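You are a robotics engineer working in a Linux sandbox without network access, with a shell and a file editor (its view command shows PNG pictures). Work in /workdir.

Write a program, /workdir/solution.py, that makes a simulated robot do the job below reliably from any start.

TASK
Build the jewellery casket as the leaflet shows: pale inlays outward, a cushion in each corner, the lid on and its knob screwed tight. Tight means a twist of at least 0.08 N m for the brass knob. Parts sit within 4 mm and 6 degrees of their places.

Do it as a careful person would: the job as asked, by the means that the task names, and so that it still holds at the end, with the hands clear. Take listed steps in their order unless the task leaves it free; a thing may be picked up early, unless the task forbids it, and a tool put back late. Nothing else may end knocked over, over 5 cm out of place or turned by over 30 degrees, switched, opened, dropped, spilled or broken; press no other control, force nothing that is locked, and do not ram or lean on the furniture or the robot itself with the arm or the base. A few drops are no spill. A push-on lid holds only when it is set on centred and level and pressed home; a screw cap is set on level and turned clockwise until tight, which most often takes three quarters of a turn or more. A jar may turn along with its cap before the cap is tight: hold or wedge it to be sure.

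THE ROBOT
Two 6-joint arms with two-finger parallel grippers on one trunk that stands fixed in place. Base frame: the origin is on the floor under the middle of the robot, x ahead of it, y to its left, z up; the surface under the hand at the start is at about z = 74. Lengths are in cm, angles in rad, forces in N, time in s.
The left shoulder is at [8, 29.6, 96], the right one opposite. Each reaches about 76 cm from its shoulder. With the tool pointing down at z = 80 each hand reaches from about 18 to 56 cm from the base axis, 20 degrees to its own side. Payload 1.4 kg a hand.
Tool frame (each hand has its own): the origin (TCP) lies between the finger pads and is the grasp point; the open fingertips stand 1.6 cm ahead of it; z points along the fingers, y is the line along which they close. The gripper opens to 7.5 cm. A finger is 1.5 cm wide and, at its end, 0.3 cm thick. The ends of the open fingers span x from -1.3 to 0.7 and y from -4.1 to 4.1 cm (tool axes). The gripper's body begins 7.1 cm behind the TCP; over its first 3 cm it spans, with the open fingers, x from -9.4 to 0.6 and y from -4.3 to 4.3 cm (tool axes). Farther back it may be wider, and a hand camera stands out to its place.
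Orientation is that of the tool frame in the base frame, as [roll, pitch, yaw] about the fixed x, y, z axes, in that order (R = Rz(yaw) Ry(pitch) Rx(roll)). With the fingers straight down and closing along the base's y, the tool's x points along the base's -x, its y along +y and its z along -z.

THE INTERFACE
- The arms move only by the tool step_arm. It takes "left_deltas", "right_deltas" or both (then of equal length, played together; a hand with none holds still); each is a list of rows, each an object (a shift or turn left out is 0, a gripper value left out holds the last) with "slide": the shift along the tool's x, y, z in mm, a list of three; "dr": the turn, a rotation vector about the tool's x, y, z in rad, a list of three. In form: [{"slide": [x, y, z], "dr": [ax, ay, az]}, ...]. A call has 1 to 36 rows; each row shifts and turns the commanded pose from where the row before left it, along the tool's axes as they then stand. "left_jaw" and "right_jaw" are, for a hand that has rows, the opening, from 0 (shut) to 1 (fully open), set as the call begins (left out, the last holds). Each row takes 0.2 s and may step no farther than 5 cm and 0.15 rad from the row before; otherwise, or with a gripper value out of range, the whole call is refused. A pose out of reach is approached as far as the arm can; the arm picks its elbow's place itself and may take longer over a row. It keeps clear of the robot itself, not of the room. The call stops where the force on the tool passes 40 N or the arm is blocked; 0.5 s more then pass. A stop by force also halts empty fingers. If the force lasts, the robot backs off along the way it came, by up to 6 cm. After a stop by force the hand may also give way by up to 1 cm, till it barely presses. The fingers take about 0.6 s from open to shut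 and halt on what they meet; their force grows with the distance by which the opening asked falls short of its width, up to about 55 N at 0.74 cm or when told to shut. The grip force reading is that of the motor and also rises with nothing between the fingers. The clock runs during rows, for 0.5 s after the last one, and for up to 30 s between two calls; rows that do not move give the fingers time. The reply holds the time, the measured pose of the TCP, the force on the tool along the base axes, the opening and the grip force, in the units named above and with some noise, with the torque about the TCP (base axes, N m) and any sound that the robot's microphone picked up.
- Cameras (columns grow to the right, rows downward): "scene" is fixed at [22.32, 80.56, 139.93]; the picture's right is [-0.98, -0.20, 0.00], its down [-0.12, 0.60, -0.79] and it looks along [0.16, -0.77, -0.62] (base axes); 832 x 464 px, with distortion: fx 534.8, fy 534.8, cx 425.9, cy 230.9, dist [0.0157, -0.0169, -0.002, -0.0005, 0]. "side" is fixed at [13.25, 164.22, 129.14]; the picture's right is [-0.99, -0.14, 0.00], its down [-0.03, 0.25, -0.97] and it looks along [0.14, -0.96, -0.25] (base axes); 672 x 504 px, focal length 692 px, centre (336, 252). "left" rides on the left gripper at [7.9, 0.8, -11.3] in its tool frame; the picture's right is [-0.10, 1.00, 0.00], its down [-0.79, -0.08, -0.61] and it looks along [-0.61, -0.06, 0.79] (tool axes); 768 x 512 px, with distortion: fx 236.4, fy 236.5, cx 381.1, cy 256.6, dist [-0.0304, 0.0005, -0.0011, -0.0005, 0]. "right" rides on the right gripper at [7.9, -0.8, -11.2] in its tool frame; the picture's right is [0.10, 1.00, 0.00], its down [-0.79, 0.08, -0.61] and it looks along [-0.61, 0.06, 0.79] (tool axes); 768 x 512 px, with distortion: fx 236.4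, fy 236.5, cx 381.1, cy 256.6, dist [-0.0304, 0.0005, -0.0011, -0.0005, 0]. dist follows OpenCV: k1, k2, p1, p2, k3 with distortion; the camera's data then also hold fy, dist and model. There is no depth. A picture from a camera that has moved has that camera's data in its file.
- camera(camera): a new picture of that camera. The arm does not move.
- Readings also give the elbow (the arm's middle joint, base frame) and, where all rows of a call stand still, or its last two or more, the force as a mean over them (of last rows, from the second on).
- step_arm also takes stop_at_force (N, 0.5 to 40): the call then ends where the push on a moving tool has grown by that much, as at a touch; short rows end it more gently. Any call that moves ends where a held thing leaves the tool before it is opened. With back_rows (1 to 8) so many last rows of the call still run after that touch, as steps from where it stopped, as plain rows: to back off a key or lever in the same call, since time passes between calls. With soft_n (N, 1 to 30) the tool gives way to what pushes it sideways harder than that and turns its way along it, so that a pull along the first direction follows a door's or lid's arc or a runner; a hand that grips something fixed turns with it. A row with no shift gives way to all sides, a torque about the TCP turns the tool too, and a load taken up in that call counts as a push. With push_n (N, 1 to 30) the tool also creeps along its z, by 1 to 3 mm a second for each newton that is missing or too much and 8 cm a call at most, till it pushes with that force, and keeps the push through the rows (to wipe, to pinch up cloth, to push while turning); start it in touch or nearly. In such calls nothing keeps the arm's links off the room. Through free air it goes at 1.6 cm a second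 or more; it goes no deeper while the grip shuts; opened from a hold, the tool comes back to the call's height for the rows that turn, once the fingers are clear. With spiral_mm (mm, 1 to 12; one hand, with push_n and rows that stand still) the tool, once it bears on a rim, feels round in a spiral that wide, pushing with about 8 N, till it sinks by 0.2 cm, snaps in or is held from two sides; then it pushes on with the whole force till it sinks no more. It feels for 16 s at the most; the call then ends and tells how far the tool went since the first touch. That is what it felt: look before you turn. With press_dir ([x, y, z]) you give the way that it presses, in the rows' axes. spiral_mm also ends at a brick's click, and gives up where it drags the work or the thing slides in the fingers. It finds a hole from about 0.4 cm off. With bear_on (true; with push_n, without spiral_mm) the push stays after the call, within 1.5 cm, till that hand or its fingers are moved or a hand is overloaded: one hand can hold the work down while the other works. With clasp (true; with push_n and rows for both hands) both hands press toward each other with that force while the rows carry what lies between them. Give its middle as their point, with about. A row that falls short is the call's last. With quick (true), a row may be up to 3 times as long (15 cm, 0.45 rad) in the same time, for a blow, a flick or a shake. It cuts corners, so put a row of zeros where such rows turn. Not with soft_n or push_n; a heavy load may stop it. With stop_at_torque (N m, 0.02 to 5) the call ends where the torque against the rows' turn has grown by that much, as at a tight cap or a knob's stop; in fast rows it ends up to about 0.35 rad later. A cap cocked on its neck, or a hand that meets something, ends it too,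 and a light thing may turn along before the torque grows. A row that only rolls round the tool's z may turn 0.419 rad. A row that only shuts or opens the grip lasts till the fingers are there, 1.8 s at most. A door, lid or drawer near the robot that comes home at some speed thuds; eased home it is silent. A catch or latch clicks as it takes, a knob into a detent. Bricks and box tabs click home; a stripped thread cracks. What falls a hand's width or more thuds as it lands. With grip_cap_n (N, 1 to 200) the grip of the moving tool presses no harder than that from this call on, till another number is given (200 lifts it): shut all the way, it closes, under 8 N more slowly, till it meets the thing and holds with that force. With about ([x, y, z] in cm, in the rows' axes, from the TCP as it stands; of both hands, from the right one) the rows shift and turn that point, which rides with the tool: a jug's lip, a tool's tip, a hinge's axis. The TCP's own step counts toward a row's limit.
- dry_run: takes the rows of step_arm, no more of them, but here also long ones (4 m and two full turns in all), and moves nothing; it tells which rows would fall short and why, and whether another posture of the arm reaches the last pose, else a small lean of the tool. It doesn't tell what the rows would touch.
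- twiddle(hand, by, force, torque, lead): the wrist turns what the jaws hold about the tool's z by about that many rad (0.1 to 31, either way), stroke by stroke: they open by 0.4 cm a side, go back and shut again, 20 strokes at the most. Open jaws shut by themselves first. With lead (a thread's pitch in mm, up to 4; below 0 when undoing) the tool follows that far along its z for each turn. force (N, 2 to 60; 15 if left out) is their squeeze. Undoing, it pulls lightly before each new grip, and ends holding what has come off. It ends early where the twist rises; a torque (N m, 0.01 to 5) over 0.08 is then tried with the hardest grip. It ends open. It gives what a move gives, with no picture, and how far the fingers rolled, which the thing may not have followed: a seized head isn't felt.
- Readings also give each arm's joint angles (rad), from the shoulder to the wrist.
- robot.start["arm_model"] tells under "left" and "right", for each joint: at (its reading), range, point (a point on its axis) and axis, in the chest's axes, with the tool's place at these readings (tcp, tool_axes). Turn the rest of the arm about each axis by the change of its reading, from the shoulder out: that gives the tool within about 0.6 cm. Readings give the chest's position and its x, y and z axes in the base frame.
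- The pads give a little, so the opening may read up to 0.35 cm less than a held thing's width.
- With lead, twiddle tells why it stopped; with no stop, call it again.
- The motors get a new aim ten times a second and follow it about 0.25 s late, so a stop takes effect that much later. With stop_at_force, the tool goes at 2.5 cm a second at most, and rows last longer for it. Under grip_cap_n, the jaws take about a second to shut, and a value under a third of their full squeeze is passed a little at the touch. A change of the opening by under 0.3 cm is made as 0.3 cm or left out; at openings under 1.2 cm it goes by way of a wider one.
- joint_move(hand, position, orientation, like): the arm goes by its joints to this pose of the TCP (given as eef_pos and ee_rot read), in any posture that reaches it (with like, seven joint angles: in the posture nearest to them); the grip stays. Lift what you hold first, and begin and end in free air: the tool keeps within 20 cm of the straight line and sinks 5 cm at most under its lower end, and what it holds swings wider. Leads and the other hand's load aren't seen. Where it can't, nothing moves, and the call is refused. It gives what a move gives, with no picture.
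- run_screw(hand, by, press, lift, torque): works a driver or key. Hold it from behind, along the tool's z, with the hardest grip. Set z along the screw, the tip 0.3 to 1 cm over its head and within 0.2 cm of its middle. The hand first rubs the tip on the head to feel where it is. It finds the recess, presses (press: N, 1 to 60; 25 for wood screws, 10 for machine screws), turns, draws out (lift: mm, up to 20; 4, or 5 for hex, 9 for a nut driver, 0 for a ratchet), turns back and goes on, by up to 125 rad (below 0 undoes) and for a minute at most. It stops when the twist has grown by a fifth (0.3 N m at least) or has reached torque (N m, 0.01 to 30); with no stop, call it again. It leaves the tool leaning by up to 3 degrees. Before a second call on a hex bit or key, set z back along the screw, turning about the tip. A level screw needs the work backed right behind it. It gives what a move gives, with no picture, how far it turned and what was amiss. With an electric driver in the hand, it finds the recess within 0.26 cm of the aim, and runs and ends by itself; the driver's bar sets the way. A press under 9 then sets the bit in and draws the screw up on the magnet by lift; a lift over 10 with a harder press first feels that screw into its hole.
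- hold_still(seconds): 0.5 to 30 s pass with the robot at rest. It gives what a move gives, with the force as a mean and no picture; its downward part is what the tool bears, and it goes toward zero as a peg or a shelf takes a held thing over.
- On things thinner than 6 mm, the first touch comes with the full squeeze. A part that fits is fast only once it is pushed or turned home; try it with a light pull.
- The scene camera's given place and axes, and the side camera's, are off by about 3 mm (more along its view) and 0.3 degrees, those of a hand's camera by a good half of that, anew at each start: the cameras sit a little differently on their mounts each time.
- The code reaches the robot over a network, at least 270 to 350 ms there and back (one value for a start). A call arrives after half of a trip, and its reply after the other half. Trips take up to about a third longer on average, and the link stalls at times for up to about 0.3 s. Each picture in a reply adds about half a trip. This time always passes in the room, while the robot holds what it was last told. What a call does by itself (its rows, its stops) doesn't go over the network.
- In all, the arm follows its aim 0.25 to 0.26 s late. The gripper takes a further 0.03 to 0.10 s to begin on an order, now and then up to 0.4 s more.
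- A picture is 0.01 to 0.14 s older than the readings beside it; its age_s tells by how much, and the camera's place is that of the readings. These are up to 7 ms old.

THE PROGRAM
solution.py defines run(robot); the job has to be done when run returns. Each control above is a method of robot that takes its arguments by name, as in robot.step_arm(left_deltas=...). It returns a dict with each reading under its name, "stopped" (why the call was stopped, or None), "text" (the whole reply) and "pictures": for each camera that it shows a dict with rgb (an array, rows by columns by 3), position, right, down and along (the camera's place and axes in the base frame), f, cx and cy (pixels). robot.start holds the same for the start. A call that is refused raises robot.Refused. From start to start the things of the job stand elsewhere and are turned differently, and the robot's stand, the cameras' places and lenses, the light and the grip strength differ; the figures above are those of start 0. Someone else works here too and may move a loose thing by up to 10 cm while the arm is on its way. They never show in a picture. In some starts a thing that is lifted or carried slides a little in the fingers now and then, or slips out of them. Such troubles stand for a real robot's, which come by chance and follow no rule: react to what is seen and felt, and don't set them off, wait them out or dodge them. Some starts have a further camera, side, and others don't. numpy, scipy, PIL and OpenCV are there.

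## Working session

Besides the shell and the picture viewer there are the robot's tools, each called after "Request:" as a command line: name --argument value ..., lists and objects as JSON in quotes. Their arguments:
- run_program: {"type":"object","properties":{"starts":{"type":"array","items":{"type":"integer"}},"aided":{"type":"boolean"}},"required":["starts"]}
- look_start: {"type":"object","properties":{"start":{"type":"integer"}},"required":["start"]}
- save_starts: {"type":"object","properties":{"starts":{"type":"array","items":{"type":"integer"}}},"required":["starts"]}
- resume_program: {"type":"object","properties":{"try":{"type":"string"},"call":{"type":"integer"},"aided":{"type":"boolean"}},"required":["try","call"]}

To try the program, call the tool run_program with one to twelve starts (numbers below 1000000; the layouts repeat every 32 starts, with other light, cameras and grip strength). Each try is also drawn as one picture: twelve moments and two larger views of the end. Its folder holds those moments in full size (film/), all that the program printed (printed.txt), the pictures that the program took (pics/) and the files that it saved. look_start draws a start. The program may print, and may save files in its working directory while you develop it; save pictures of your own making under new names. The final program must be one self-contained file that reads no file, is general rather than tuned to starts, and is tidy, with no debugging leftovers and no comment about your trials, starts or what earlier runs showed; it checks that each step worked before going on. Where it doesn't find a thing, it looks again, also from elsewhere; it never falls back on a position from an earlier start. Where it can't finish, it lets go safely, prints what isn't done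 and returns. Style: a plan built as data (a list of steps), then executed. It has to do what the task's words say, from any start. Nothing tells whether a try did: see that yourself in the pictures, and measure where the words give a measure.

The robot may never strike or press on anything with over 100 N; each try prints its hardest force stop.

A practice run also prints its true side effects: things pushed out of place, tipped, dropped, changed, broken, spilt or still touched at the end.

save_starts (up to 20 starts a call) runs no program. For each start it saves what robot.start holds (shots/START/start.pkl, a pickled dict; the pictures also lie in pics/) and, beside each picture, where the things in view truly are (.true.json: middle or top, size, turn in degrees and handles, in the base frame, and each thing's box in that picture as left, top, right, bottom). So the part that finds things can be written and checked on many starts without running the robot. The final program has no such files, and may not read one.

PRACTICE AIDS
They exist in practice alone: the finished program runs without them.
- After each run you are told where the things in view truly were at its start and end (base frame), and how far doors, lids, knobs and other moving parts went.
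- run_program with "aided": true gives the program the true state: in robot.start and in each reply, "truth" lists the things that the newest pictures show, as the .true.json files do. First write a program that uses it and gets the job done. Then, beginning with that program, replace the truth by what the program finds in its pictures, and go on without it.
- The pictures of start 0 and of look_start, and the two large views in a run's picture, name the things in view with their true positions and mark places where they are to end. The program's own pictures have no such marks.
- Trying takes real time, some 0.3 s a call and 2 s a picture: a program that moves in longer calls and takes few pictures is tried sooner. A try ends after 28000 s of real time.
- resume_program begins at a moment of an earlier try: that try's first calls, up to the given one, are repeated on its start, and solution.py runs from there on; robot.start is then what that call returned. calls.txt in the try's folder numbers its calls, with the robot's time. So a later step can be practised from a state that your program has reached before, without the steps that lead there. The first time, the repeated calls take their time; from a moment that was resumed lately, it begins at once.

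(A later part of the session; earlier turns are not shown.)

```bash
cd /workdir; cat src/hand.py src/see.py
```

```text
from room import *

# ---------------------------------------------------------------- a hand that sees where it is

CAMERA_PLACE = np.array([7.9, 0.78, -11.22])


class Trouble(Exception):
    """A step went wrong in a way that calls for a new look and another attempt."""
    weight = 1


class Missing(Trouble):
    """A part is not found, or not where a hand can take it."""
    weight = 2


class Replan(Trouble):
    """Nothing went wrong, but the step has to be planned anew."""
    weight = 0.25


class Unreachable(Replan):
    """A move was not begun, since the arm could not make it."""


class Hand(Arm):
    """An arm with its camera and what it holds (held, at grip in the tool frame)."""

    def __init__(self, robot, side, world):
        super().__init__(robot, side)
        self.world, self.held, self.grip = world, None, None
        self.sense, told = 1 if side == 'left' else -1, View(robot.start['pictures'][side]).told
        self.mount = frame(CAMERA_PLACE * (1, self.sense, 1), self.chain.forward(self.q)[:3, :3].T @ told[:3, :3])
        self.misreadings, self.bite, self.stickiness = [], BITE.copy(), 0.004
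        world.hands.append(self)
        self.catch_up(told)

    def reaches(self, q, margin=0.04):
        limits = self.chain.limits
        return q[2] > 0.2 + 2 * margin and (q > limits[:, 0] + margin).all() and (q < limits[:, 1] - margin).all()

    def lowest(self, T):
        """Height of the lowest point of the hand and what it holds."""
        P = hand_corners(self.gap)
        if self.held:
            P = np.vstack([P, apply(self.grip, grid(*self.held.shape.bounds.T))])
        return apply(T, P)[:, 2].min()

    def raised(self, T, height=None):
        """T lifted till all is above that height or the ceiling, and leant as far as it takes to stay within reach."""
        height = self.world.ceiling() if height is None else height
        for _ in range(40):
            T = shifted(T, max(0, height - self.lowest(T)) * Z)
            q = self.joints_for(T)
            if q[2] > 0.33 and q[3] < self.chain.limits[3, 1] - 0.06:
                break
            T = twisted(T, np.r_[0, 0, 0, -0.02 * rz(q[0])[:, 1]])
        return T

    def commands(self, poses):
        """Joint commands that take the tool through true poses, leading every joint by its friction.

        Also gives the joints at the end, and the way that each turned last.
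        """
        q, slack, way, commands = self.q, self.slack, np.zeros(6), []
        last = ([self.tool] + poses)[-2]
        if (np.array(apart(last, poses[-1])) > (0.5, 0.03)).any():
            poses = poses[:-1] + [twisted(last, twist(last, poses[-1]) * f) for f in (0.7, 0.92, 1)]
        for T in poses:
            new = self.joints_for(T, np.clip(slack + (self.joints_for(T, slack) - q) / BACKLASH, -1, 1))
            if not self.reaches(new, 0.01):
                raise Unreachable(f'the {self.side} arm cannot reach that far')
            slack, way = np.clip(slack + (new - q) / BACKLASH, -1, 1), np.clip(way + (new - q) / 0.002, -1, 1)
            q = new
            commands.append(q + self.lead(q, way))
        slight = len(poses) < 12 and apart(self.tool, poses[-1])[0] < 3 and body_distance(poses[-1]) > 5
        if not slight and not self.permits(commands):
            raise Unreachable(f'the {self.side} arm would not be let there')
        return commands, q, way

    def follow(self, poses, free=True, **options):
        """Takes the tool through true poses; where it is free it must arrive, and is left at ease."""
        commands, q, way = self.commands(poses)
        self.play(commands + free * [commands[-1], q + self.lead(q, 0.5 * way)], **options)
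        note('follow', self.side, len(poses), 'q err', ((self.q - q) * 1e3).round(), q=q, got=self.q, way=way, F=self.force)  # dev
        if free and (np.array(apart(self.chain.forward(self.q), self.chain.forward(q))) > (1.8, 0.06)).any():
            self.astray = True
            raise Trouble(f'the {self.side} arm did not arrive')

    def play(self, commands, **options):
        stopped = self.send(commands, **options)
        if stopped:
            raise Trouble(f'the {self.side} arm was stopped: {stopped}')

    def go(self, goal, step=1.5, **options):
        """Moves the tool along a straight line."""
        self.follow(between(self.tool, goal, step), **options)

    def route(self, goal, height=None):
        """Poses up, across above everything on the table, and down to the goal."""
        here = self.tool
        A, B = self.raised(here, height), self.raised(goal, height)
        a, b = self.joints_for(A), self.joints_for(B)
        n = int(max(apart(A, B)[0] / 3, np.abs(b - a).max() / 0.11)) + 2
        across = [self.raised(self.calibration.tool(a + (b - a) * f, self.slack), height)
                  for f in np.interp(np.arange(1, n), (0, 1, n - 1, n), (0, 0.4 / n, 1 - 0.4 / n, 1))]
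        for k, T in enumerate(across):
            while body_distance(across[k]) < min(2.5, max(body_distance(A), body_distance(B))):
                across[k] = self.raised(shifted(across[k], 0.3 * X), height)
        up = between(here, A, 1.2) if A[2, 3] > here[2, 3] else []
        down = between(B, goal, 1.2) if B[2, 3] > goal[2, 3] + 0.1 else []
        return [self.raised(T, 0) for T in up + across + [B] + down]

    def travel(self, goal, height=None, **options):
        self.follow(self.route(goal, height), **options)

    def rise(self, height=None):
        """Lifts the hand straight up, clear of everything."""
        poses = [self.raised(T, 0) for T in between(self.tool, self.raised(self.tool, height), 0.8)]
        self.follow(poses, free=False)
        if self.astray:
            self.rebase()

    def catch_up(self, told):
        """Takes in a slip of the joints since the last reading, which the camera's told place shows."""
        T = told @ inv(self.mount)
        self.misreadings.append(T[:3, 3] - self.chain.forward(self.q)[:3, 3])
        usual = np.median(self.misreadings, 0)
        if len(self.misreadings) > 3 and np.linalg.norm(self.misreadings[-1] - usual) > 0.09:
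            note('slipped', self.side, 10 * (self.misreadings[-1] - usual))  # dev
            self.turn_to(self.chain.inverse(shifted(T, -usual)))

    def look(self, learn=True):
        """Takes a picture and finds from the bench in it where the tool truly is."""
        world = self.world
        view = View(self.robot.camera(camera=self.side)['pictures'][self.side])
        self.catch_up(view.told)
        guess = self.tool
        view.T = guess @ self.mount
        view.mask_out([apply(guess, P) for P in gripper_solids(self.gap)], 9)
        if self.held:
            self.held.T = guess @ self.grip
        firm = [b for b in world.bodies if b.firm]
        sights = len(self.calibration.sights)
        for rough in (False, True) if sights > 1 else (True,):
            view.T = guess @ self.mount
            if rough:
                aim_roughly(view, world.bodies)
            sigma = [1, 1, 1, 0.1, 0.1, 0.1] if rough or sights < 4 else [0.4, 0.4, 0.4, 0.02, 0.02, 0.02]
            share, count = align(view, [view], world.bodies, firm, sigma, (24, 12, 6, 3, 2) if rough else (10, 5, 3, 2))
            view.sure = share > 0.5 and count > 60
            if view.sure:
                break
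        if not view.sure:
            view.T = guess @ self.mount
        view.tool = view.T @ inv(self.mount)
        if self.held:
            self.held.T = view.tool @ self.grip
        if view.sure and learn:
            self.calibration.learn(self.q, self.slack, view.tool)
        note('look', self.side, round(share, 2), count, twist(guess, view.tool) * MM, view=view)  # dev
        return view

    def solids(self):
        """The corners of the convex pieces of the whole arm."""
        points, ball = self.chain.joints(self.q)[0], 4.2 * unit(grid(*[(-1, 0, 1)] * 3))
        links = [np.vstack([a + ball, b + ball]) for a, b in zip(points[1:4], points[2:5])]
        return links + [apply(self.tool, P) for P in gripper_solids(self.gap) + [grid(*bounds.T) for bounds in HOUSING[1:]]]

    def overview(self, aligned=True):
        """A picture from the fixed camera, with both arms masked."""
        world = self.world
        view = View(self.robot.camera(camera='scene')['pictures']['scene'])
        view.T = view.told if world.scene is None else world.scene
        view.mask_out([P for hand in world.hands for P in hand.solids()], 3)
        if not aligned:
            note('scene', view=view)  # dev
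            return view
        firm = [b for b in world.bodies if b.firm]
        for reaches in ((4, 2), (10, 6, 3, 2))[world.scene is None:]:
            share, _ = align(view, [view], world.bodies, firm, [1, 1, 1, 0.01, 0.01, 0.01], reaches)
            if share > 0.6:
                break
        world.scene = view.T
        note('scene', round(share, 2), view=view)  # dev
        return view

    def nudge(self, goal, rider=np.eye(4), within=0.03, length=0., landing=True):
        """Brings a frame that rides with the tool over the goal, by jolts of the joints that rub least.

        For a landing it aims so that the shoulder's swing will set the frame down on the goal.
        """
        weight = np.array([100, 100, 0, 10, 10, max(40, 100 * length)])
        log = []  # dev
        for k in range(16):
            J, miss = self.chain.jacobian(self.q, rider[:3, 3]), twist(self.tool @ rider, goal)
            if landing and miss[2] > -0.25:
                self.swing(0.65 + miss[2], rider)
                log.append('^')  # dev
                continue
            slope = landing * J[:2, 1] / J[2, 1]
            miss[:2], J[:2] = miss[:2] - slope * miss[2], J[:2] - slope[:, None] * J[2]
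            off = np.hypot(*miss[:2]) + 0.7 * max(length, 0.4) * abs(miss[5])
            log.append(round(off * 10, 1))  # dev
            if off < within * (1 + k / 12):
                break
            if off > 2.5:
                raise Trouble(f'the {self.side} hand does not come where it is sent')
            A = np.vstack([J[:, LIGHT] * weight[:, None], np.diag([1500, 100, 100, 100])])
            turn = np.linalg.lstsq(A, np.r_[miss * weight, np.zeros(4)], rcond=None)[0]
            way = np.sign(turn) * (np.abs(turn) * np.linalg.norm(A[:6], axis=0) > 40 * within)
            turn = np.abs(turn) + (1 - way * self.slack[LIGHT]) * PLAY[LIGHT]
            before, ease, jolt = self.q, self.command.copy(), np.zeros(6)
            ease[LIGHT] = (self.q + self.lead(self.q, 0))[LIGHT]
            jolt[LIGHT] = way * (self.bite + np.minimum(turn / JOLT_SHARE, turn + 0.016))
            self.play([ease + jolt, ease + jolt * np.minimum(1, np.bincount(LIGHT, 0.7 * turn) / (np.abs(jolt) + 1e-9))])
            short = (turn - way * (self.q - before)[LIGHT]) * np.abs(way) * (turn < 0.012)
            self.bite = (self.bite + np.clip(0.5 * short, -0.002, 0.002)).clip(BITE - 0.008, BITE + 0.012)
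            NOTES.append((STATE['calls'], ('jolt',), dict(side=self.side, q=before, way=way, turn=turn, jolt=jolt, got=self.q - before)))  # dev
        note('nudged', *log, 'hover', -10 * miss[2])  # dev

    def swing(self, rise, rider):
        """Swings the shoulder alone, so far as takes the rider up by that much; after a rise it is left at ease."""
        turn, before = rise / self.chain.jacobian(self.q, rider[:3, 3])[2, 1], self.q[1]
        commands = np.tile(self.command, (8, 1))
        commands[:, 1] = before + self.lead(self.q, np.sign(turn))[1] + np.minimum(np.arange(8) / 4, 1) * turn
        commands[:, 1] -= self.stickiness * (rise > 0)
        commands[-1, 1] = before + turn + self.lead(self.q, 0)[1]
        self.play(commands[:8 if rise > 0 else 6])
        if rise > 0:
            self.stickiness = np.clip(self.stickiness + 0.4 * (self.q[1] - before - turn), -0.004, 0.02)

    def relax(self):
        """Takes all push off the joints."""
        self.play([self.q + self.lead(self.q, 0)])

    def set_jaw(self, opening, force=200):
        """Opens or shuts the fingers and waits till they are there."""
        self.play([self.command] * (7 if force < 200 else 4), jaw=opening, grip_cap_n=force)
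        if self.gap > opening + 0.15 and self.squeeze < 0.6 * min(force, 40) or self.gap < opening - 0.3:
            self.play([self.command] * 6)
        note('jaw', opening, force, '->', self.gap, self.squeeze)  # dev

    def hold(self, body, grip):
        self.held, self.grip, self.load = body, grip, 0.006 * body.shape.volume * Z
        body.firm = False

    def let_go(self, opening):
        """Opens the fingers, with the arm at ease."""
        self.held.T = self.tool @ self.grip
        self.held, self.load = None, np.zeros(3)
        self.relax()
        self.set_jaw(opening)
from functools import cached_property
import cv2
from kit import *

# ---------------------------------------------------------------- fitting the model to pictures

# Slices through a finger in the tool frame: z, least x, greatest x, inner y, outer y.
FINGER = np.array([(1.6, -0.5, 0.7, 0.0, 0.3), (0.0, -2.0, 0.8, 0.07, 0.87), (-2.0, -4.0, 0.85, 0.16, 1.66),
                   (-4.3, -8.5, 1.0, 0.26, 2.76), (-6.9, -9.2, 0.7, 0.3, 2.8)])


class View:
    """A picture, with the camera's pose as told and as fitted (T)."""

    def __init__(self, picture):
        self.rgb = np.asarray(picture['rgb'], np.uint8)
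        self.h, self.w = self.rgb.shape[:2]
        self.f = np.array([picture['f'], picture.get('fy', picture['f'])])
        self.c = np.array([picture['cx'], picture['cy']])
        self.dist = np.array(picture.get('dist', np.zeros(5)), float)
        U, _, V = np.linalg.svd(np.stack([picture['right'], picture['down'], picture['along']], 1))
        self.told = self.T = frame(picture['position'], U @ V)
        self.mask, self.sure = np.zeros((self.h, self.w), bool), True

    def pixels(self, C):
        """Pixels of points given in the camera's frame."""
        xy = np.clip(C[..., :2] / np.maximum(C[..., 2:], 1e-3), -2.6, 2.6)
        x, y = xy[..., 0], xy[..., 1]
        k1, k2, p1, p2, k3 = self.dist
        r = x * x + y * y
        g = 1 + r * (k1 + r * (k2 + r * k3))
        return np.stack([x * g + 2 * p1 * x * y + p2 * (r + 2 * x * x),
                         y * g + p1 * (r + 2 * y * y) + 2 * p2 * x * y], -1) * self.f + self.c

    def project(self, P):
        return self.pixels(apply(inv(self.T), P))

    def rays(self, uv):
        C = np.ones((len(uv), 3))
        C[:, :2] = (uv - self.c) / self.f
        for _ in range(4):
            C[:, :2] += (uv - self.pixels(C)) / self.f
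        return C @ self.T[:3, :3].T

    def shows(self, P, margin=3):
        """Which points lie inside the picture and off the masked part."""
        C = apply(inv(self.T), P)
        uv = self.pixels(C)
        spread = np.linalg.norm(C[:, :2] / np.maximum(C[:, 2:], 1e-3) * self.f / (self.w, self.h), axis=1)
        ok = ((C[:, 2] > 2) & (spread < 0.9) & (uv > margin).all(1)
              & (uv < (self.w - 1 - margin, self.h - 1 - margin)).all(1))
        u, v = np.round(uv[ok]).astype(int).T
        ok[ok] = ~self.mask[v, u]
        return ok

    @cached_property
    def colours(self):
        return self.rgb.astype(np.float32)

    @cached_property
    def yellowness(self):
        """A grey picture in which brass is light, whatever it mirrors."""
        ratio = cv2.medianBlur((self.colours[..., 1] + 10) / (self.colours[..., 2] + 10), 3)
        return np.dstack([50 * ratio.clip(0.5, 2.2) - 12] * 3)

    def sample(self, uv, image=None):
        uv, image = uv.astype(np.float32), self.colours if image is None else image
        return cv2.remap(image, uv[..., 0], uv[..., 1], cv2.INTER_LINEAR, borderMode=cv2.BORDER_REPLICATE)

    def mask_out(self, solids, margin):
        """Masks convex solids, each given by its corners."""
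        mask = self.mask.astype(np.uint8)
        for P in solids:
            cv2.fillConvexPoly(mask, cv2.convexHull(np.round(self.project(P)).astype(np.int32)), 1)
        self.mask = cv2.dilate(mask, np.ones((margin, margin))) > 0


def gripper_solids(gap):
    """The corners of the convex pieces of the fingers and the gripper's body, in the tool frame."""
    solids = [grid((-9, 1.0), (-5, 5), (-7.5, -5.7)), grid((-8, 0.8), (-3.6, 3.6), (-13, -7))]
    for side in (-1, 1):
        rings = [grid(s[1:3], side * (gap / 2 + s[3:]), s[:1]) for s in FINGER]
        solids += [np.vstack(pair) for pair in zip(rings, rings[1:])]
    return solids


def tone(colour):
    """Log brightness and red-green balance: what edges are told by."""
    level = np.log(colour + 12)
    return np.stack([level.mean(-1), 2.5 * (level[..., 1] - level[..., 0])], -1)


def outline(view, skins):
    """Evenly spread points and directions along the outline that convex skins have in a view."""
    points, directions = [], []
    hulls = [P[cv2.convexHull(view.project(P).astype(np.float32), returnPoints=False)[:, 0]] for P in skins]
    for P in hulls:
        D = np.roll(P, -1, 0) - P
        ends = np.r_[0, np.cumsum(np.linalg.norm(D, axis=1))]
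        at = np.interp(np.arange(0.1, ends[-1], 0.3 / len(skins)), ends, np.arange(len(ends)))
        i = at.astype(int)
        rim = P[i] + (at - i)[:, None] * D[i]
        others = [view.project(other).astype(np.float32) for other in hulls if other is not P]
        free = [all(cv2.pointPolygonTest(other, uv, False) < 0 for other in others) for uv in view.project(rim).tolist()]
        points.append(rim[free])
        directions.append(unit(D[i])[free])
    return np.vstack(points), np.vstack(directions)


def visible_edges(view, bodies, wanted, room=2.0):
    """Edge points of the wanted bodies that show a clean step, with their normals and that step."""
    rounded = bool(wanted[0].shape.skins)
    if rounded:
        P, D = outline(view, [apply(wanted[0].T, skin) for skin in wanted[0].shape.skins])
        bodies = [b for b in bodies if b is not wanted[0]]
    else:
        P = np.vstack([apply(b.T, b.shape.P) for b in wanted])
        D = np.vstack([b.shape.D @ b.T[:3, :3].T for b in wanted])
    eye = view.T[:3, 3]
    i = np.flatnonzero(view.shows(P))
    rays = P[i] - eye
    i = i[cast(bodies, eye, rays)[0] > 1 - (0.3 if rounded else 0.03) / np.linalg.norm(rays, axis=1)]
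    uv = view.project(P[i])
    normal = unit(view.project(P[i] + 0.01 * D[i]) - uv)[:, ::-1] * (1, -1)
    if wanted[0].shape is KNOB:
        return P[i], normal, np.tile((-0.4, 0.), (len(i), 1))
    probes = uv[:, None] + np.array([-room, -0.25, 0.25, room])[:, None] * normal[:, None]
    _, mat, _, N = cast(bodies, eye, view.rays(probes.reshape(-1, 2)))
    mat, N = mat.reshape(-1, 4), N.reshape(-1, 4, 3)
    if rounded:
        mat[:, :2], N[:, :2] = wanted[0].shape.mat[0], 0.5 * Z
    even = ((mat[:, ::2] == mat[:, 1::2]) & (np.abs(N[:, ::2] - N[:, 1::2]).sum(2) < 0.3)).all(1)
    shade = tone(COLOURS[mat[:, 1:3]] * (0.55 + 0.45 * N[:, 1:3, 2:].clip(-0.5, 1)))
    step = shade[:, 1] - shade[:, 0]
    ok = even & (np.linalg.norm(step, axis=1) > 0.2) & ((mat != UNKNOWN).all(1) | (not wanted[0].firm))
    return P[i][ok], normal[ok], step[ok]


def find_edges(view, P, normal, step, reach):
    """Searches along each normal for the expected step; gives its pixel and a weight."""
    def profile(at, offsets):
        line = at[:, None] + offsets[:, None] * normal[:, None]
        return sum(view.sample(line + a * normal[:, None, ::-1] * (-1, 1)) for a in (-1.2, 0, 1.2)) / 3

    if not len(P):
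        return np.zeros((0, 2)), np.zeros(0)
    pitch, k = (0.5, 3) if reach < 9 else (1.0, 2)
    n = round(reach / pitch) + k + 1
    offsets, at = np.arange(-n, n + 1) * pitch, view.project(P)
    tones = tone(profile(at, offsets))
    rise, e = tones[:, 2 * k:] - tones[:, :-2 * k], unit(step)[:, None]
    score = (rise * e).sum(2) - 0.4 * np.abs(rise[..., 0] * e[..., 1] - rise[..., 1] * e[..., 0])
    offsets, peak = offsets[k:-k], np.zeros(score.shape, bool)
    peak[:, 1:-1] = (score[:, 1:-1] >= score[:, :-2]) & (score[:, 1:-1] > score[:, 2:])
    worth = np.minimum(score / np.linalg.norm(step, axis=1)[:, None], 1) * np.exp(-0.5 * (offsets / reach) ** 2)
    worth = np.where(peak & (score > 0.12), worth, 0)
    at, worth = at + offsets[worth.argmax(1), None] * normal, worth.max(1)
    near = np.arange(-5, 6) * 0.5
    for _ in range(2 if reach < 9 else 0):
        c = profile(at, near)
        w = np.maximum((np.diff(c, axis=1) * (c[:, 8] - c[:, 2])[:, None]).sum(2), 0) ** 2 * np.hanning(12)[1:-1]
        at = at + ((w * (near[1:] - 0.25)).sum(1) / (w.sum(1) + 1e-9))[:, None] * normal
    return at, np.where(worth > 0.2, np.minimum(1.5 * worth, 1), 0)


def tones_across(view, body, P, normal, shifts):
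    """For each shift of a body's edge points, the tones at two pixels on either side of each."""
    line = view.project(P + shifts[:, None])[:, :, None] + np.array([-2, -1, 1, 2])[:, None] * normal[:, None]
    image = view.yellowness if body.shape is KNOB else view.colours
    return tone(view.sample(line.reshape(len(shifts), -1, 2), image)).reshape(len(shifts), -1, 4, 2)


def align_brass(knob, views, bodies, root, prior):
    """Shifts the knob till its outline best parts yellow from less yellow; root weighs its way from the prior."""
    for step in (0.1, 0.03):
        shifts = grid(*[np.arange(-4, 5) * step] * 3)
        total = -0.3 * ((apply(inv(prior), knob.T[:3, 3] + shifts) @ root[:, :3].T) ** 2).sum(1)
        for view in views:
            P, normal, _ = visible_edges(view, bodies, [knob])
            if len(P):
                level = tones_across(view, knob, P, normal, shifts)[..., 0]
                total += (level @ (0.5, 0.5, -0.5, -0.5)).clip(-0.3, 0.45).sum(1)
        knob.T = shifted(knob.T, shifts[total.argmax()])


def align(thing, views, bodies, wanted, sigma, reaches, prior=None):
    """Moves thing (a view, or the one wanted body) till the wanted edges lie on those in the views.

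    sigma is how far it may be from the prior along and about its own axes, as six numbers or as a
    root of their covariance. Gives the share of edge points that match, and how many do.
    """
    prior = thing.T if prior is None else prior
    root = np.linalg.inv(np.diag(sigma) if np.ndim(sigma) == 1 else sigma)
    if wanted[0].shape is KNOB:
        return align_brass(thing, views, bodies, root, prior)

    def misses(T):
        out = []
        for view, (P, normal, at) in zip(views, found):
            to_camera = inv(T) if thing is view else inv(view.T) @ T @ inv(start)
            out.append(((view.pixels(apply(to_camera, P)) - at) * normal).sum(1))
        return np.concatenate(out)

    for reach in reaches:
        start, found, weight = thing.T, [], []
        for view in views:
            P, normal, step = visible_edges(view, bodies, wanted)
            at, w = find_edges(view, P, normal, step, reach)
            found.append((P, normal, at))
            weight.append(w)
        weight = np.concatenate([[], *weight])
        if weight.sum() < 4:
            return 0., 0
        for scale in (reach / 2, reach / 3, reach / 5, max(reach / 8, 0.4)):
            r = misses(thing.T)
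            J = np.stack([(misses(moved(thing.T, 1e-4 * d)) - r) / 1e-4 for d in np.eye(6)], 1)
            w = weight / (1 + (r / scale) ** 2) ** 2 / max(scale, 0.7) ** 2
            off = twist(np.eye(4), inv(prior) @ thing.T)
            thing.T = moved(thing.T, -np.linalg.solve(J.T @ (J * w[:, None]) + root.T @ root,
                                                      J.T @ (w * r) + root.T @ root @ off))
    matched = (np.abs(misses(thing.T)) < 1) & (weight > 0)
    return matched.mean(), matched.sum()


def agreement(body, views, bodies, shifts=np.zeros((1, 3))):
    """For each shift, how many more of a body's edge points the views bear out than not; and how many they show."""
    total, count = np.zeros(len(shifts)), 0
    for view in views:
        P, normal, step = visible_edges(view, bodies, [body], 1.5)
        if len(P):
            tones = tones_across(view, body, P, normal, shifts)
            rise = ((tones[:, :, 2:] - tones[:, :, :2]) * unit(step)[:, None]).sum(3).max(2)
            total += (np.clip(rise / (0.6 * np.linalg.norm(step, axis=1).clip(0, 0.6)), -0.3, 1) - 0.45).sum(1)
            count += len(P)
    return total, count


def merit(body, views, bodies):
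    """About 0.3 for a body that is where the views show it, and below zero for one that is not."""
    score, count = agreement(body, views, bodies)
    return score[0] / (count + 20)


def best_fit(body, views, bodies, starts, shifts, sigma, tries=3):
    """Fits a body from the most promising of some poses, each tried with all the shifts; gives its merit."""
    tried, fits = [], []
    for body.T in starts:
        scores, _ = agreement(body, views, bodies, shifts)
        tried.append((scores.max(), shifted(body.T, shifts[scores.argmax()])))
    for _, body.T in sorted(tried, key=lambda fit: -fit[0])[:tries]:
        align(body, views, bodies, [body], sigma, (5, 3, 2))
        fits.append((agreement(body, views, bodies)[0], body.T))
    body.T = max(fits, key=lambda fit: fit[0])[1]
    return merit(body, views, bodies)


def felt_and_velvet(view):
    """How green and how red each pixel is, each from 0 to 1."""
    r, g, b = np.moveaxis(np.log(cv2.GaussianBlur(view.colours, (0, 0), 1.2) + 6), -1, 0)
    return np.dstack([np.minimum(g - r + 0.03, g - b - 0.05) / 0.08, (r - 2 * g + b - 0.5) / 0.2]).clip(0, 1)


def aim_roughly(view, bodies, span=0.14):
    """Turns the camera till felt and velvet lie where the picture has them."""
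    uv = grid(np.arange(4, view.w, 9), np.arange(4, view.h, 9))
    rays = view.rays(uv[~view.mask[uv[:, 1], uv[:, 0]]].astype(float))
    length, mat, _, _ = cast(bodies, view.T[:3, 3], rays)
    known = (mat != UNKNOWN) & (length < 90)
    if known.sum() < 50:
        return
    P = (view.T[:3, 3] + length[:, None] * rays)[known]
    want = np.stack([np.where(mat[known] == FELT, 1, -1), np.where(mat[known] == VELVET, 2, -1)], 1)
    maps = np.dstack([cv2.GaussianBlur(felt_and_velvet(view), (0, 0), 3), np.ones((view.h, view.w))])
    maps[view.mask] = 0
    maps = np.pad(maps[1:-1, 1:-1], ((1, 1), (1, 1), (0, 0))).astype(np.float32)

    def score(T):
        m = view.sample(view.pixels(apply(inv(T), P))[None], maps)[0]
        return ((2 * m[:, :2] - m[:, 2:]) * want).sum() / max(m[:, 2].sum(), 0.7 * len(P))

    for step, n in ((span / 3, 3), (span / 7, 1), (span / 14, 1)):
        turns = grid(*[np.arange(-n, n + 1) * step] * 3)
        view.T = max((moved(view.T, np.r_[0, 0, 0, turn]) for turn in turns), key=score)
```

```bash
cd /workdir; cat src/plan.py src/devtools.py
```

```text
from dataclasses import dataclass, replace
from scipy.optimize import linear_sum_assignment
from hand import *

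# ---------------------------------------------------------------- the kinds of parts


@dataclass
class Kind:
    """How one kind of part is held and where it goes."""
    shape: Shape
    seats: list       # its places in the bench frame
    turns: int        # in how many ways, turned about z, it sits alike
    pinches: list     # tool poses in its own frame
    width: float      # between the fingers
    opening: float    # of the fingers as they come and go
    gates: list       # height above the seat at which it enters, the parts that take it there, and where
    force: float = 200
    thin: bool = False

    def fits(self, gap):
        """Whether fingers that stand so far apart can be holding it."""
        return max(0.8 * self.width - 0.25, 0.15) < gap < self.width + 0.6


def pinches(places, yaws, pitches, pad=(0, 0, 1.0)):
    """Tool poses that bring a point of the pads to those places, leant about the closing line."""
    return [frame(place, downward(yaw * DEG, pitch * DEG)) @ frame(-np.array(pad))
            for place in places for yaw in yaws for pitch in pitches]


def both_ways(*angles):
    return [sense * angle for sense in (-1, 1) for angle in angles]


def board(shape, seats, turns, offsets, depth, host, *more_gates):
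    """A panel or divider: pinched by its faces near the top and let down into grooves at both ends."""
    thick, long, tall = shape.bounds[1]
    return Kind(shape, [frame((x, y, FLOOR_Z), rz(yaw * DEG)) for x, y, yaw in seats], turns,
                pinches([(0, y, tall - depth) for y in offsets], (-90, 90), range(-30, 41, 10)), 2 * thick,
                2 * thick + 1.6, [(PANEL_TALL, host, [(0, -long), (0, long)]), *more_gates], thin=True)


PAD = frame(1.0 * Z)
SQUARE, ROUND = range(0, 360, 90), range(0, 360, 30)
KINDS = {
    'post': Kind(POST, [frame((a * HOLE_X, b * HOLE_Y, FLOOR_Z - TENON_TALL), rz(k * np.pi / 2))
                        for k, (a, b) in enumerate(CORNERS)], 1,
                 pinches([(POST_TALL - 2.2) * Z], SQUARE, range(-30, 41, 5))
                 + pinches([(POST_TALL - 1.6) * Z], SQUARE, both_ways(45, 50, *range(55, 136, 10)), (0, 0, 1.45))
                 + pinches([2.5 * Z], SQUARE, both_ways(*range(100, 131, 5)), (0, 0, 1.45)),
                 2 * POST_HALF, 3.3, [(TENON_TALL, None, [])]),
    'long panel': board(LONG_PANEL, [(HOLE_X, 0, 180), (-HOLE_X, 0, 0)], 1, (-4, 0, 4), 1.3, 'post'),
    'short panel': board(SHORT_PANEL, [(0, -HOLE_Y, 90), (0, HOLE_Y, -90)], 1, (-2, 0, 2), 1.3, 'post'),
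    'long divider': board(LONG_DIVIDER, [(0, 0, 0)], 2, (-4.4, 0, 4.4), 0.9, 'short panel'),
    'cross divider': board(CROSS_DIVIDER, [(0, -SLOT_Y, 90), (0, SLOT_Y, 90)], 2, (-2.6, -1.5, 1.5, 2.6), 0.8,
                           'long panel', (DIVIDER_TALL, 'long divider', [(0, 0)])),
    'cushion': Kind(CUSHION, [frame((a * 2.65, b * 5.17, FLOOR_Z)) for a, b in CORNERS], 4,
                    pinches([(CUSHION_TALL - 0.6) * Z], SQUARE, range(-30, 41, 10), (0, 0, 1.35)),
                    4.3, 6.2, [(2.9, None, [])], force=8),
    'lid': Kind(LID, [frame((RIM_Z - LID_PLUG) * Z)], 2,
                [H for pitch in range(0, 41, 5) for H in
                 pinches([(LID_TOP + 0.1 + 0.004 * pitch) * Z], ROUND, [pitch], (min(0.025 * pitch, 0.5), 0, 1.6))],
                0.44, 2.0, [(LID_PLUG, 'post', [(a * HOLE_X, b * HOLE_Y) for a, b in CORNERS])]),
    'knob': Kind(KNOB, [frame((RIM_Z - LID_PLUG + LID_TOP) * Z)], 12,
                 pinches([1.85 * Z], ROUND, range(0, 41, 10), (0, 0, 1.1)),
                 2.4, 3.8, [(STUD_TOP - LID_TOP, 'lid', [(0, 0)])], force=20),
}
KINDS['lid with knob'] = replace(KINDS['lid'], pinches=[frame(LID_TOP * Z) @ H for H in KINDS['knob'].pinches],
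                                 width=2.4, opening=3.8, force=25)

# ---------------------------------------------------------------- choosing hand, pinch and place

# Where the casket's base is best worked on, and the point of the bench frame that the mat's weight bears on.
WORK_PLACE, MAT_MIDDLE = (46, 4), (-3, 1, 0)


@dataclass
class Move:
    """A hand takes a body by a pinch to a target: a seat if final, else a spot to take it anew from."""
    hand: Hand
    body: Body
    grasp: int
    target: np.ndarray
    final: bool

    @property
    def pinch(self):
        return KINDS[self.body.name].pinches[self.grasp]


def strain(hand, T):
    """How near to its limits the arm is with the tool at T; infinite beyond them."""
    q = hand.joints_for(T, np.zeros(6), 2)
    spare = np.minimum(q - hand.chain.limits[:, 0], hand.chain.limits[:, 1] - q)
    spare[2] = q[2] - 0.33
    if spare.min() < 0.07:
        return np.inf
    return ((0.12 / spare) ** 2).sum() + max(0, 2.5 - body_distance(hand.chain.forward(q))) ** 2 / 2


def leant(hand, T, pivot, angle):
    """A board at T, leant toward the arm about the line along it through a point of its own."""
    away = np.sign(T[:2, 0] @ (T[:2, 3] - hand.chain.base[:2]))
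    return T @ frame(pivot, ry(-away * angle)) @ frame(-pivot)


def stance(hand, kind, T, pinch, heights, pivot):
    """The least lean at which the hand has the part so high above T, and the strain at it."""
    for lean in np.arange(0, 29 if kind.thin else 1, 2) * DEG:
        tool = leant(hand, T, pivot, lean) @ pinch
        if hand.chain.inverse(tool)[2] > -0.4:
            total = strain(hand, shifted(tool, max(heights) * Z))
            if total < (2.2 if kind.thin else 12):
                return lean, total + strain(hand, shifted(tool, min(heights) * Z))
    return 0, np.inf


def skewed(T, pinch, angle):
    """The pose into which closing fingers turn a part at T if they come turned by that angle about the vertical."""
    pad = (T @ pinch @ PAD)[:3, 3]
    return frame(pad, rz(angle)) @ frame(-pad) @ T


def ratings(hands, body, T, final=False, skew=0):
    """For each hand and pinch, how awkward it is to hold the body at T."""
    world, kind = hands[0].world, KINDS[body.name]
    others, own, wide = world.cloud(T[:3, 3], [body]), apply(T, body.shape.P), kind.opening + 2 * abs(skew)
    heights = (kind.gates[0][0] * (body.name == 'cushion'), kind.gates[0][0] + 0.8) if final else (0, 1.5)
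    costs = np.full((len(hands), len(kind.pinches)), np.inf)
    for j, pinch in enumerate(kind.pinches):
        if (T @ pinch)[2, 2] > -0.45:
            continue
        pose = skewed(T, pinch, skew)
        tool = shifted(pose @ pinch, (heights[0] + 0.7 * (heights[0] > 0)) * Z)
        for i, hand in enumerate(hands):
            lean, cost = stance(hand, kind, pose, pinch, heights, np.zeros(3) if final else pinch[:3, 3])
            if final and body.name == 'knob':
                cost += strain(hand, T @ frame(R=rz(-45 * DEG)) @ pinch)
            costs[i, j] = cost + lean / DEG * (0.8 if final else 0.3)
        if np.isfinite(costs[:, j]).any():
            room, above = world.room(tool, kind.width, wide - 0.7 * final, others)
            room = min(room, world.room(tool, wide, wide, own)[0] + 0.2 * (body.name != 'cushion'))
            aside = np.abs((pinch @ PAD)[1, 3]) * kind.thin
            looking_away = ramp(tool[:2, 0] @ (world.S[:2, 3] - tool[:2, 3]), 0, 20)
            costs[:, j] += (6 * (1 + tool[2, 2]) + 0.15 * aside + 1.5 * looking_away + (0.5 / room) ** 2
                            if room > 0.15 and above > 0.1 else np.inf)
    return costs


def picking_costs(hands, body):
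    """The ratings for taking a part as it lies; a strewn one is taken askew if it cannot well be taken squarely."""
    best = None
    for skew in np.array((0, -12, 12, -24, 24, -36, 36) if body.name in STREWN else (0,)) * DEG:
        costs = ratings(hands, body, body.T, skew=skew) + 8 * abs(skew)
        for hand, j in body.barred:
            costs[hands.index(hand), j] = np.inf
        if best is None or costs.min() < best.min():
            best, body.skew = costs, skew
        if best.min() < 9:
            break
    return best


def free_spots(world, body, rests, count=3):
    """Poses on bare felt, apart from each other, where a part can be set down in one of the given ways."""
    cell, cloud = 0.5, apply(inv(world.S), world.cloud(world.S[:3, 3], [body], 60))
    xs, ys = np.arange(MAT_X[0], MAT_X[1], cell), np.arange(-MAT_Y, MAT_Y, cell)
    free = np.pad(np.ones((len(xs) - 2, len(ys) - 2), np.uint8), 1)
    for x, y, z in cloud[cloud[:, 2] > MAT_Z + 0.3]:
        cv2.circle(free, (round((y - ys[0]) / cell), round((x - xs[0]) / cell)), round(0.25 * (z - MAT_Z) / cell), 0, -1)
    for b in (b for b in world.bodies if b is not body and b.name in ('lid', 'bench')):
        half = (7.2, 9.6) if b.name == 'bench' else b.shape.bounds[1, :2]
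        corners = apply(inv(world.S) @ b.T, np.c_[np.array(CORNERS) * half, np.zeros(4)])
        cv2.fillConvexPoly(free, np.round((corners[:, 1::-1] - (ys[0], xs[0])) / cell).astype(np.int32), 0)
    clear = np.pad(cell * cv2.distanceTransform(free, cv2.DIST_L2, 5), 40)
    P, poses = apply(world.S, grid(xs, ys, (MAT_Z,))).reshape(len(xs), len(ys), 3), []
    for rest in rests:
        cells = np.unique(np.round(apply(rest, body.shape.P)[:, :2] / cell).astype(int) + 40, axis=0)
        room = np.min([clear[i:i + len(xs), j:j + len(ys)] for i, j in cells], 0)
        worth = np.where(room > 1.1, np.minimum(room, 3.5), -99) - 0.06 * np.hypot(P[..., 0] - 38, P[..., 1])
        for _ in range(count):
            if worth.max() > -50:
                spot = P[np.unravel_index(worth.argmax(), worth.shape)]
                poses.append(frame(spot, world.S[:3, :3]) @ rest)
                worth[np.linalg.norm(P - spot, axis=2) < 9] = -99
    return poses


def standing_spots(world, body):
    turn = 360 // min(KINDS[body.name].turns, 4)
    return free_spots(world, body, [frame(R=rz(yaw * DEG)) for yaw in range(0, turn, 45)])


def lying_spots(world, post):
    """Poses of a fallen post on bare felt with the same face up."""
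    roll = max(SQUARE, key=lambda angle: (post.T[:3, :3] @ rz(-angle * DEG))[2] @ -X)
    return free_spots(world, post, [frame(POST_HALF * Z, rz(yaw * DEG) @ ry(np.pi / 2) @ rz(roll * DEG)) @ frame(-3.5 * Z)
                                    for yaw in range(0, 360, 30)])


def detour(hands, body, picking, placing):
    """The first leg of the best way to a seat by way of one or two new holds, or None."""
    world, goals = hands[0].world, [(costs, 0) for costs in placing]
    for spots in (standing_spots, lying_spots)[:1 + (body.name == 'post' and not upright(body.T))]:
        poses = spots(world, body)
        stops = [ratings(hands, body, T) for T in poses]
        goals += [(costs, min((costs + goal).min() + rest for goal, rest in goals) + 3) for costs in stops]
        totals = np.array([picking + costs + rest for costs, rest in goals[len(goals) - len(poses):]])
        if np.isfinite(totals).any():
            k, i, j = np.unravel_index(totals.argmin(), totals.shape)
            return Move(hands[i], body, j, poses[k], False)
    return None


def free_seats(world, name):
    """The seats of that kind that are still empty, the farthest first."""
    seats = [world.S @ seat for seat in KINDS[name].seats]
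    return sorted((T for T in seats if all(apart(T, b.seat)[0] > 1 for b in world.fitted(name))), key=lambda T: -T[0, 3])


def choose(hands, bodies):
    """The next move for one of these parts of a kind, or None if none can be brought nearer its seat."""
    if not bodies:
        return None
    world, name = hands[0].world, bodies[0].name
    turns = [frame(R=rz(2 * np.pi * k / KINDS[name].turns)) for k in range(KINDS[name].turns)]
    seats = [[T @ turn for turn in turns] for T in free_seats(world, name)]
    picking = np.array([picking_costs(hands, body) for body in bodies])
    placing = np.array([[ratings(hands, bodies[0], T, True) for T in turned_ways] for turned_ways in seats])
    totals = placing[:, None] + picking[None, :, None]
    best = totals.min((2, 3, 4))
    stuck = np.isinf(picking).all((1, 2))
    pairs = zip(*linear_sum_assignment(np.minimum(best, 25) + 25 * stuck))
    for s, b in sorted(pairs, key=lambda pair: best[pair] < 25 or upright(bodies[pair[1]].T)):
        note('choose', name, s, b, best)  # dev
        if best[s, b] < 25:
            k, i, j = np.unravel_index(totals[s, b].argmin(), totals[s, b].shape)
            return Move(hands[i], bodies[b], j, seats[s][k], True)
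        move = None if stuck[b] else detour(hands, bodies[b], picking[b], placing[s])
        if move:
            return move
    return None


def shelve(hands, body):
    """A move that stands the part on bare felt, or None."""
    return detour(hands, body, picking_costs(hands, body), [0])


def working_shift(world):
    """How far the mat has still to be slid for all on it to be in easy reach."""
    x, y, _ = world.S[:3, 3]
    nearer = x - WORK_PLACE[0]
    if nearer < -4.5:
        return 2.8 * X
    return np.array([-nearer, np.clip(WORK_PLACE[1] - y, 0.4 * nearer, 1.2 * nearer), 0]) * (nearer > 2.5)


def in_the_way(world, shift):
    """The loose parts that the mat would shove or drag off the table as it slides by that much."""
    def swept(body):
        x, y, _ = apply(inv(world.S) @ body.T, body.shape.P).T
        return shift[0] < 0 and (x.min() < MAT_X[0] + 6 or y.max() > MAT_Y - 1) or shift[0] > 0 and x.max() > MAT_X[1]

    return [b for b in world.parts() if not world.rides(b) and swept(b)]


def best_haul(hands, shift):
    """The hand, and its pose on the holed strip, that slides the mat by that much most easily and most squarely."""
    world, options = hands[0].world, []
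    cloud = world.cloud(apply(world.S, STRIP_X * X), [world.bench], 30)
    for pinch in pinches([(STRIP_X, y, STRIP_Z - 0.35) for y in np.arange(-7.5, 9.1, 1.5)], (-90, 90), (-20, -10, 0, 10, 20)):
        T = world.S @ pinch
        room, above = world.room(T, 2.8, 4.4, cloud)
        askew = np.cross(T[:3, 3] - apply(world.S, MAT_MIDDLE), unit(shift))[2]
        if room > 0.25 and above > 0.1:
            options += [(sum(strain(hand, shifted(T, d)) for d in (0 * Z, 3 * Z, shift, shift + 3 * Z)) / 2
                         + (askew / 4) ** 2 + (0.6 / room) ** 2 + 12 * (1 + T[2, 2]), hand, T) for hand in hands]
    cost, hand, T = min(options, key=lambda option: option[0], default=(np.inf, None, None))
    note('haul', cost, hand and hand.side, hand and apply(inv(world.S), T[:3, 3]), hand and T[:3, 0], shift)  # dev
    if np.isinf(cost):
        raise Trouble('no hand can get hold of the mat')
    return hand, T
"""Development only: logging. Lines that end in '# dev' are stripped by build.py."""
import numpy as np, pickle, time, zlib
np.set_printoptions(precision=2,suppress=True,linewidth=200)
MM=np.array([10,10,10,57.3,57.3,57.3])
NOTES=[]; STATE=dict(calls=0,shots=0,quiet=False)
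def note(*a,**k):
    if 'view' in k:
        v=k.pop('view'); k['T']=v.T.copy(); k['mask']=zlib.compress(np.packbits(v.mask).tobytes()); k['shot']=STATE['shots']; v.call=STATE['calls']
    if 'body' in k:
        b=k.pop('body'); k['name']=b.name; k['pose']=b.T.copy(); k['of_shot']=STATE['shots']
    NOTES.append((STATE['calls'],a,k))
    if not STATE['quiet']:
        with open('notes.txt','a') as f: print(f"[{STATE['calls']}]",*[round(float(x),3) if isinstance(x,(float,np.floating)) else x for x in a],file=f)
class Spy:
    def __init__(s,robot): s._r=robot; s.start=robot.start; s.Refused=robot.Refused; s.log=[]
    def __getattr__(s,n):
        if n.startswith('__'): raise AttributeError(n)
        f=getattr(s._r,n)
        def g(**k):
            STATE['calls']+=1; STATE['shots']+=n=='camera'; r=f(**k); s.log.append((n,k,{a:b for a,b in r.items() if a!='pictures'}))
            t=[l for l in r['text'].split('\n') if not l.startswith(('stops so far','time_s','left_','right_','chest','left joints','right joints'))]
            if n not in('camera','dry_run') and t or 'short' in r['text']: note('TEXT',t)
            return r
        return g
    def save(s): pickle.dump(dict(log=s.log,start=s.start,notes=NOTES),open('log.pkl','wb'))
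class _P(pickle.Pickler):
    def persistent_id(s,o):
        if isinstance(o,Spy): return 'robot'
        if type(o).__name__=='Shape':
            import kit; return [n for n,v in vars(kit).items() if v is o][0]
        if type(o).__name__=='View': return 'view'
def checkpoint(job,label=''):
    note('CHECKPOINT',label)
    with open(f"ck{STATE['calls']:04d}.pkl",'wb') as f: _P(f).dump(job.__dict__)
def restore(job,robot):
    import kit,json
    if robot.start['time_s']<1: return False
    path=json.load(open('/workdir/resume.json'))['file']
    class U(pickle.Unpickler):
        def persistent_load(s,n): return robot if n=='robot' else None if n=='view' else getattr(kit,n)
    job.__dict__.update(U(open(path,'rb')).load()); STATE['calls']=int(path[-8:-4])
    return True
```

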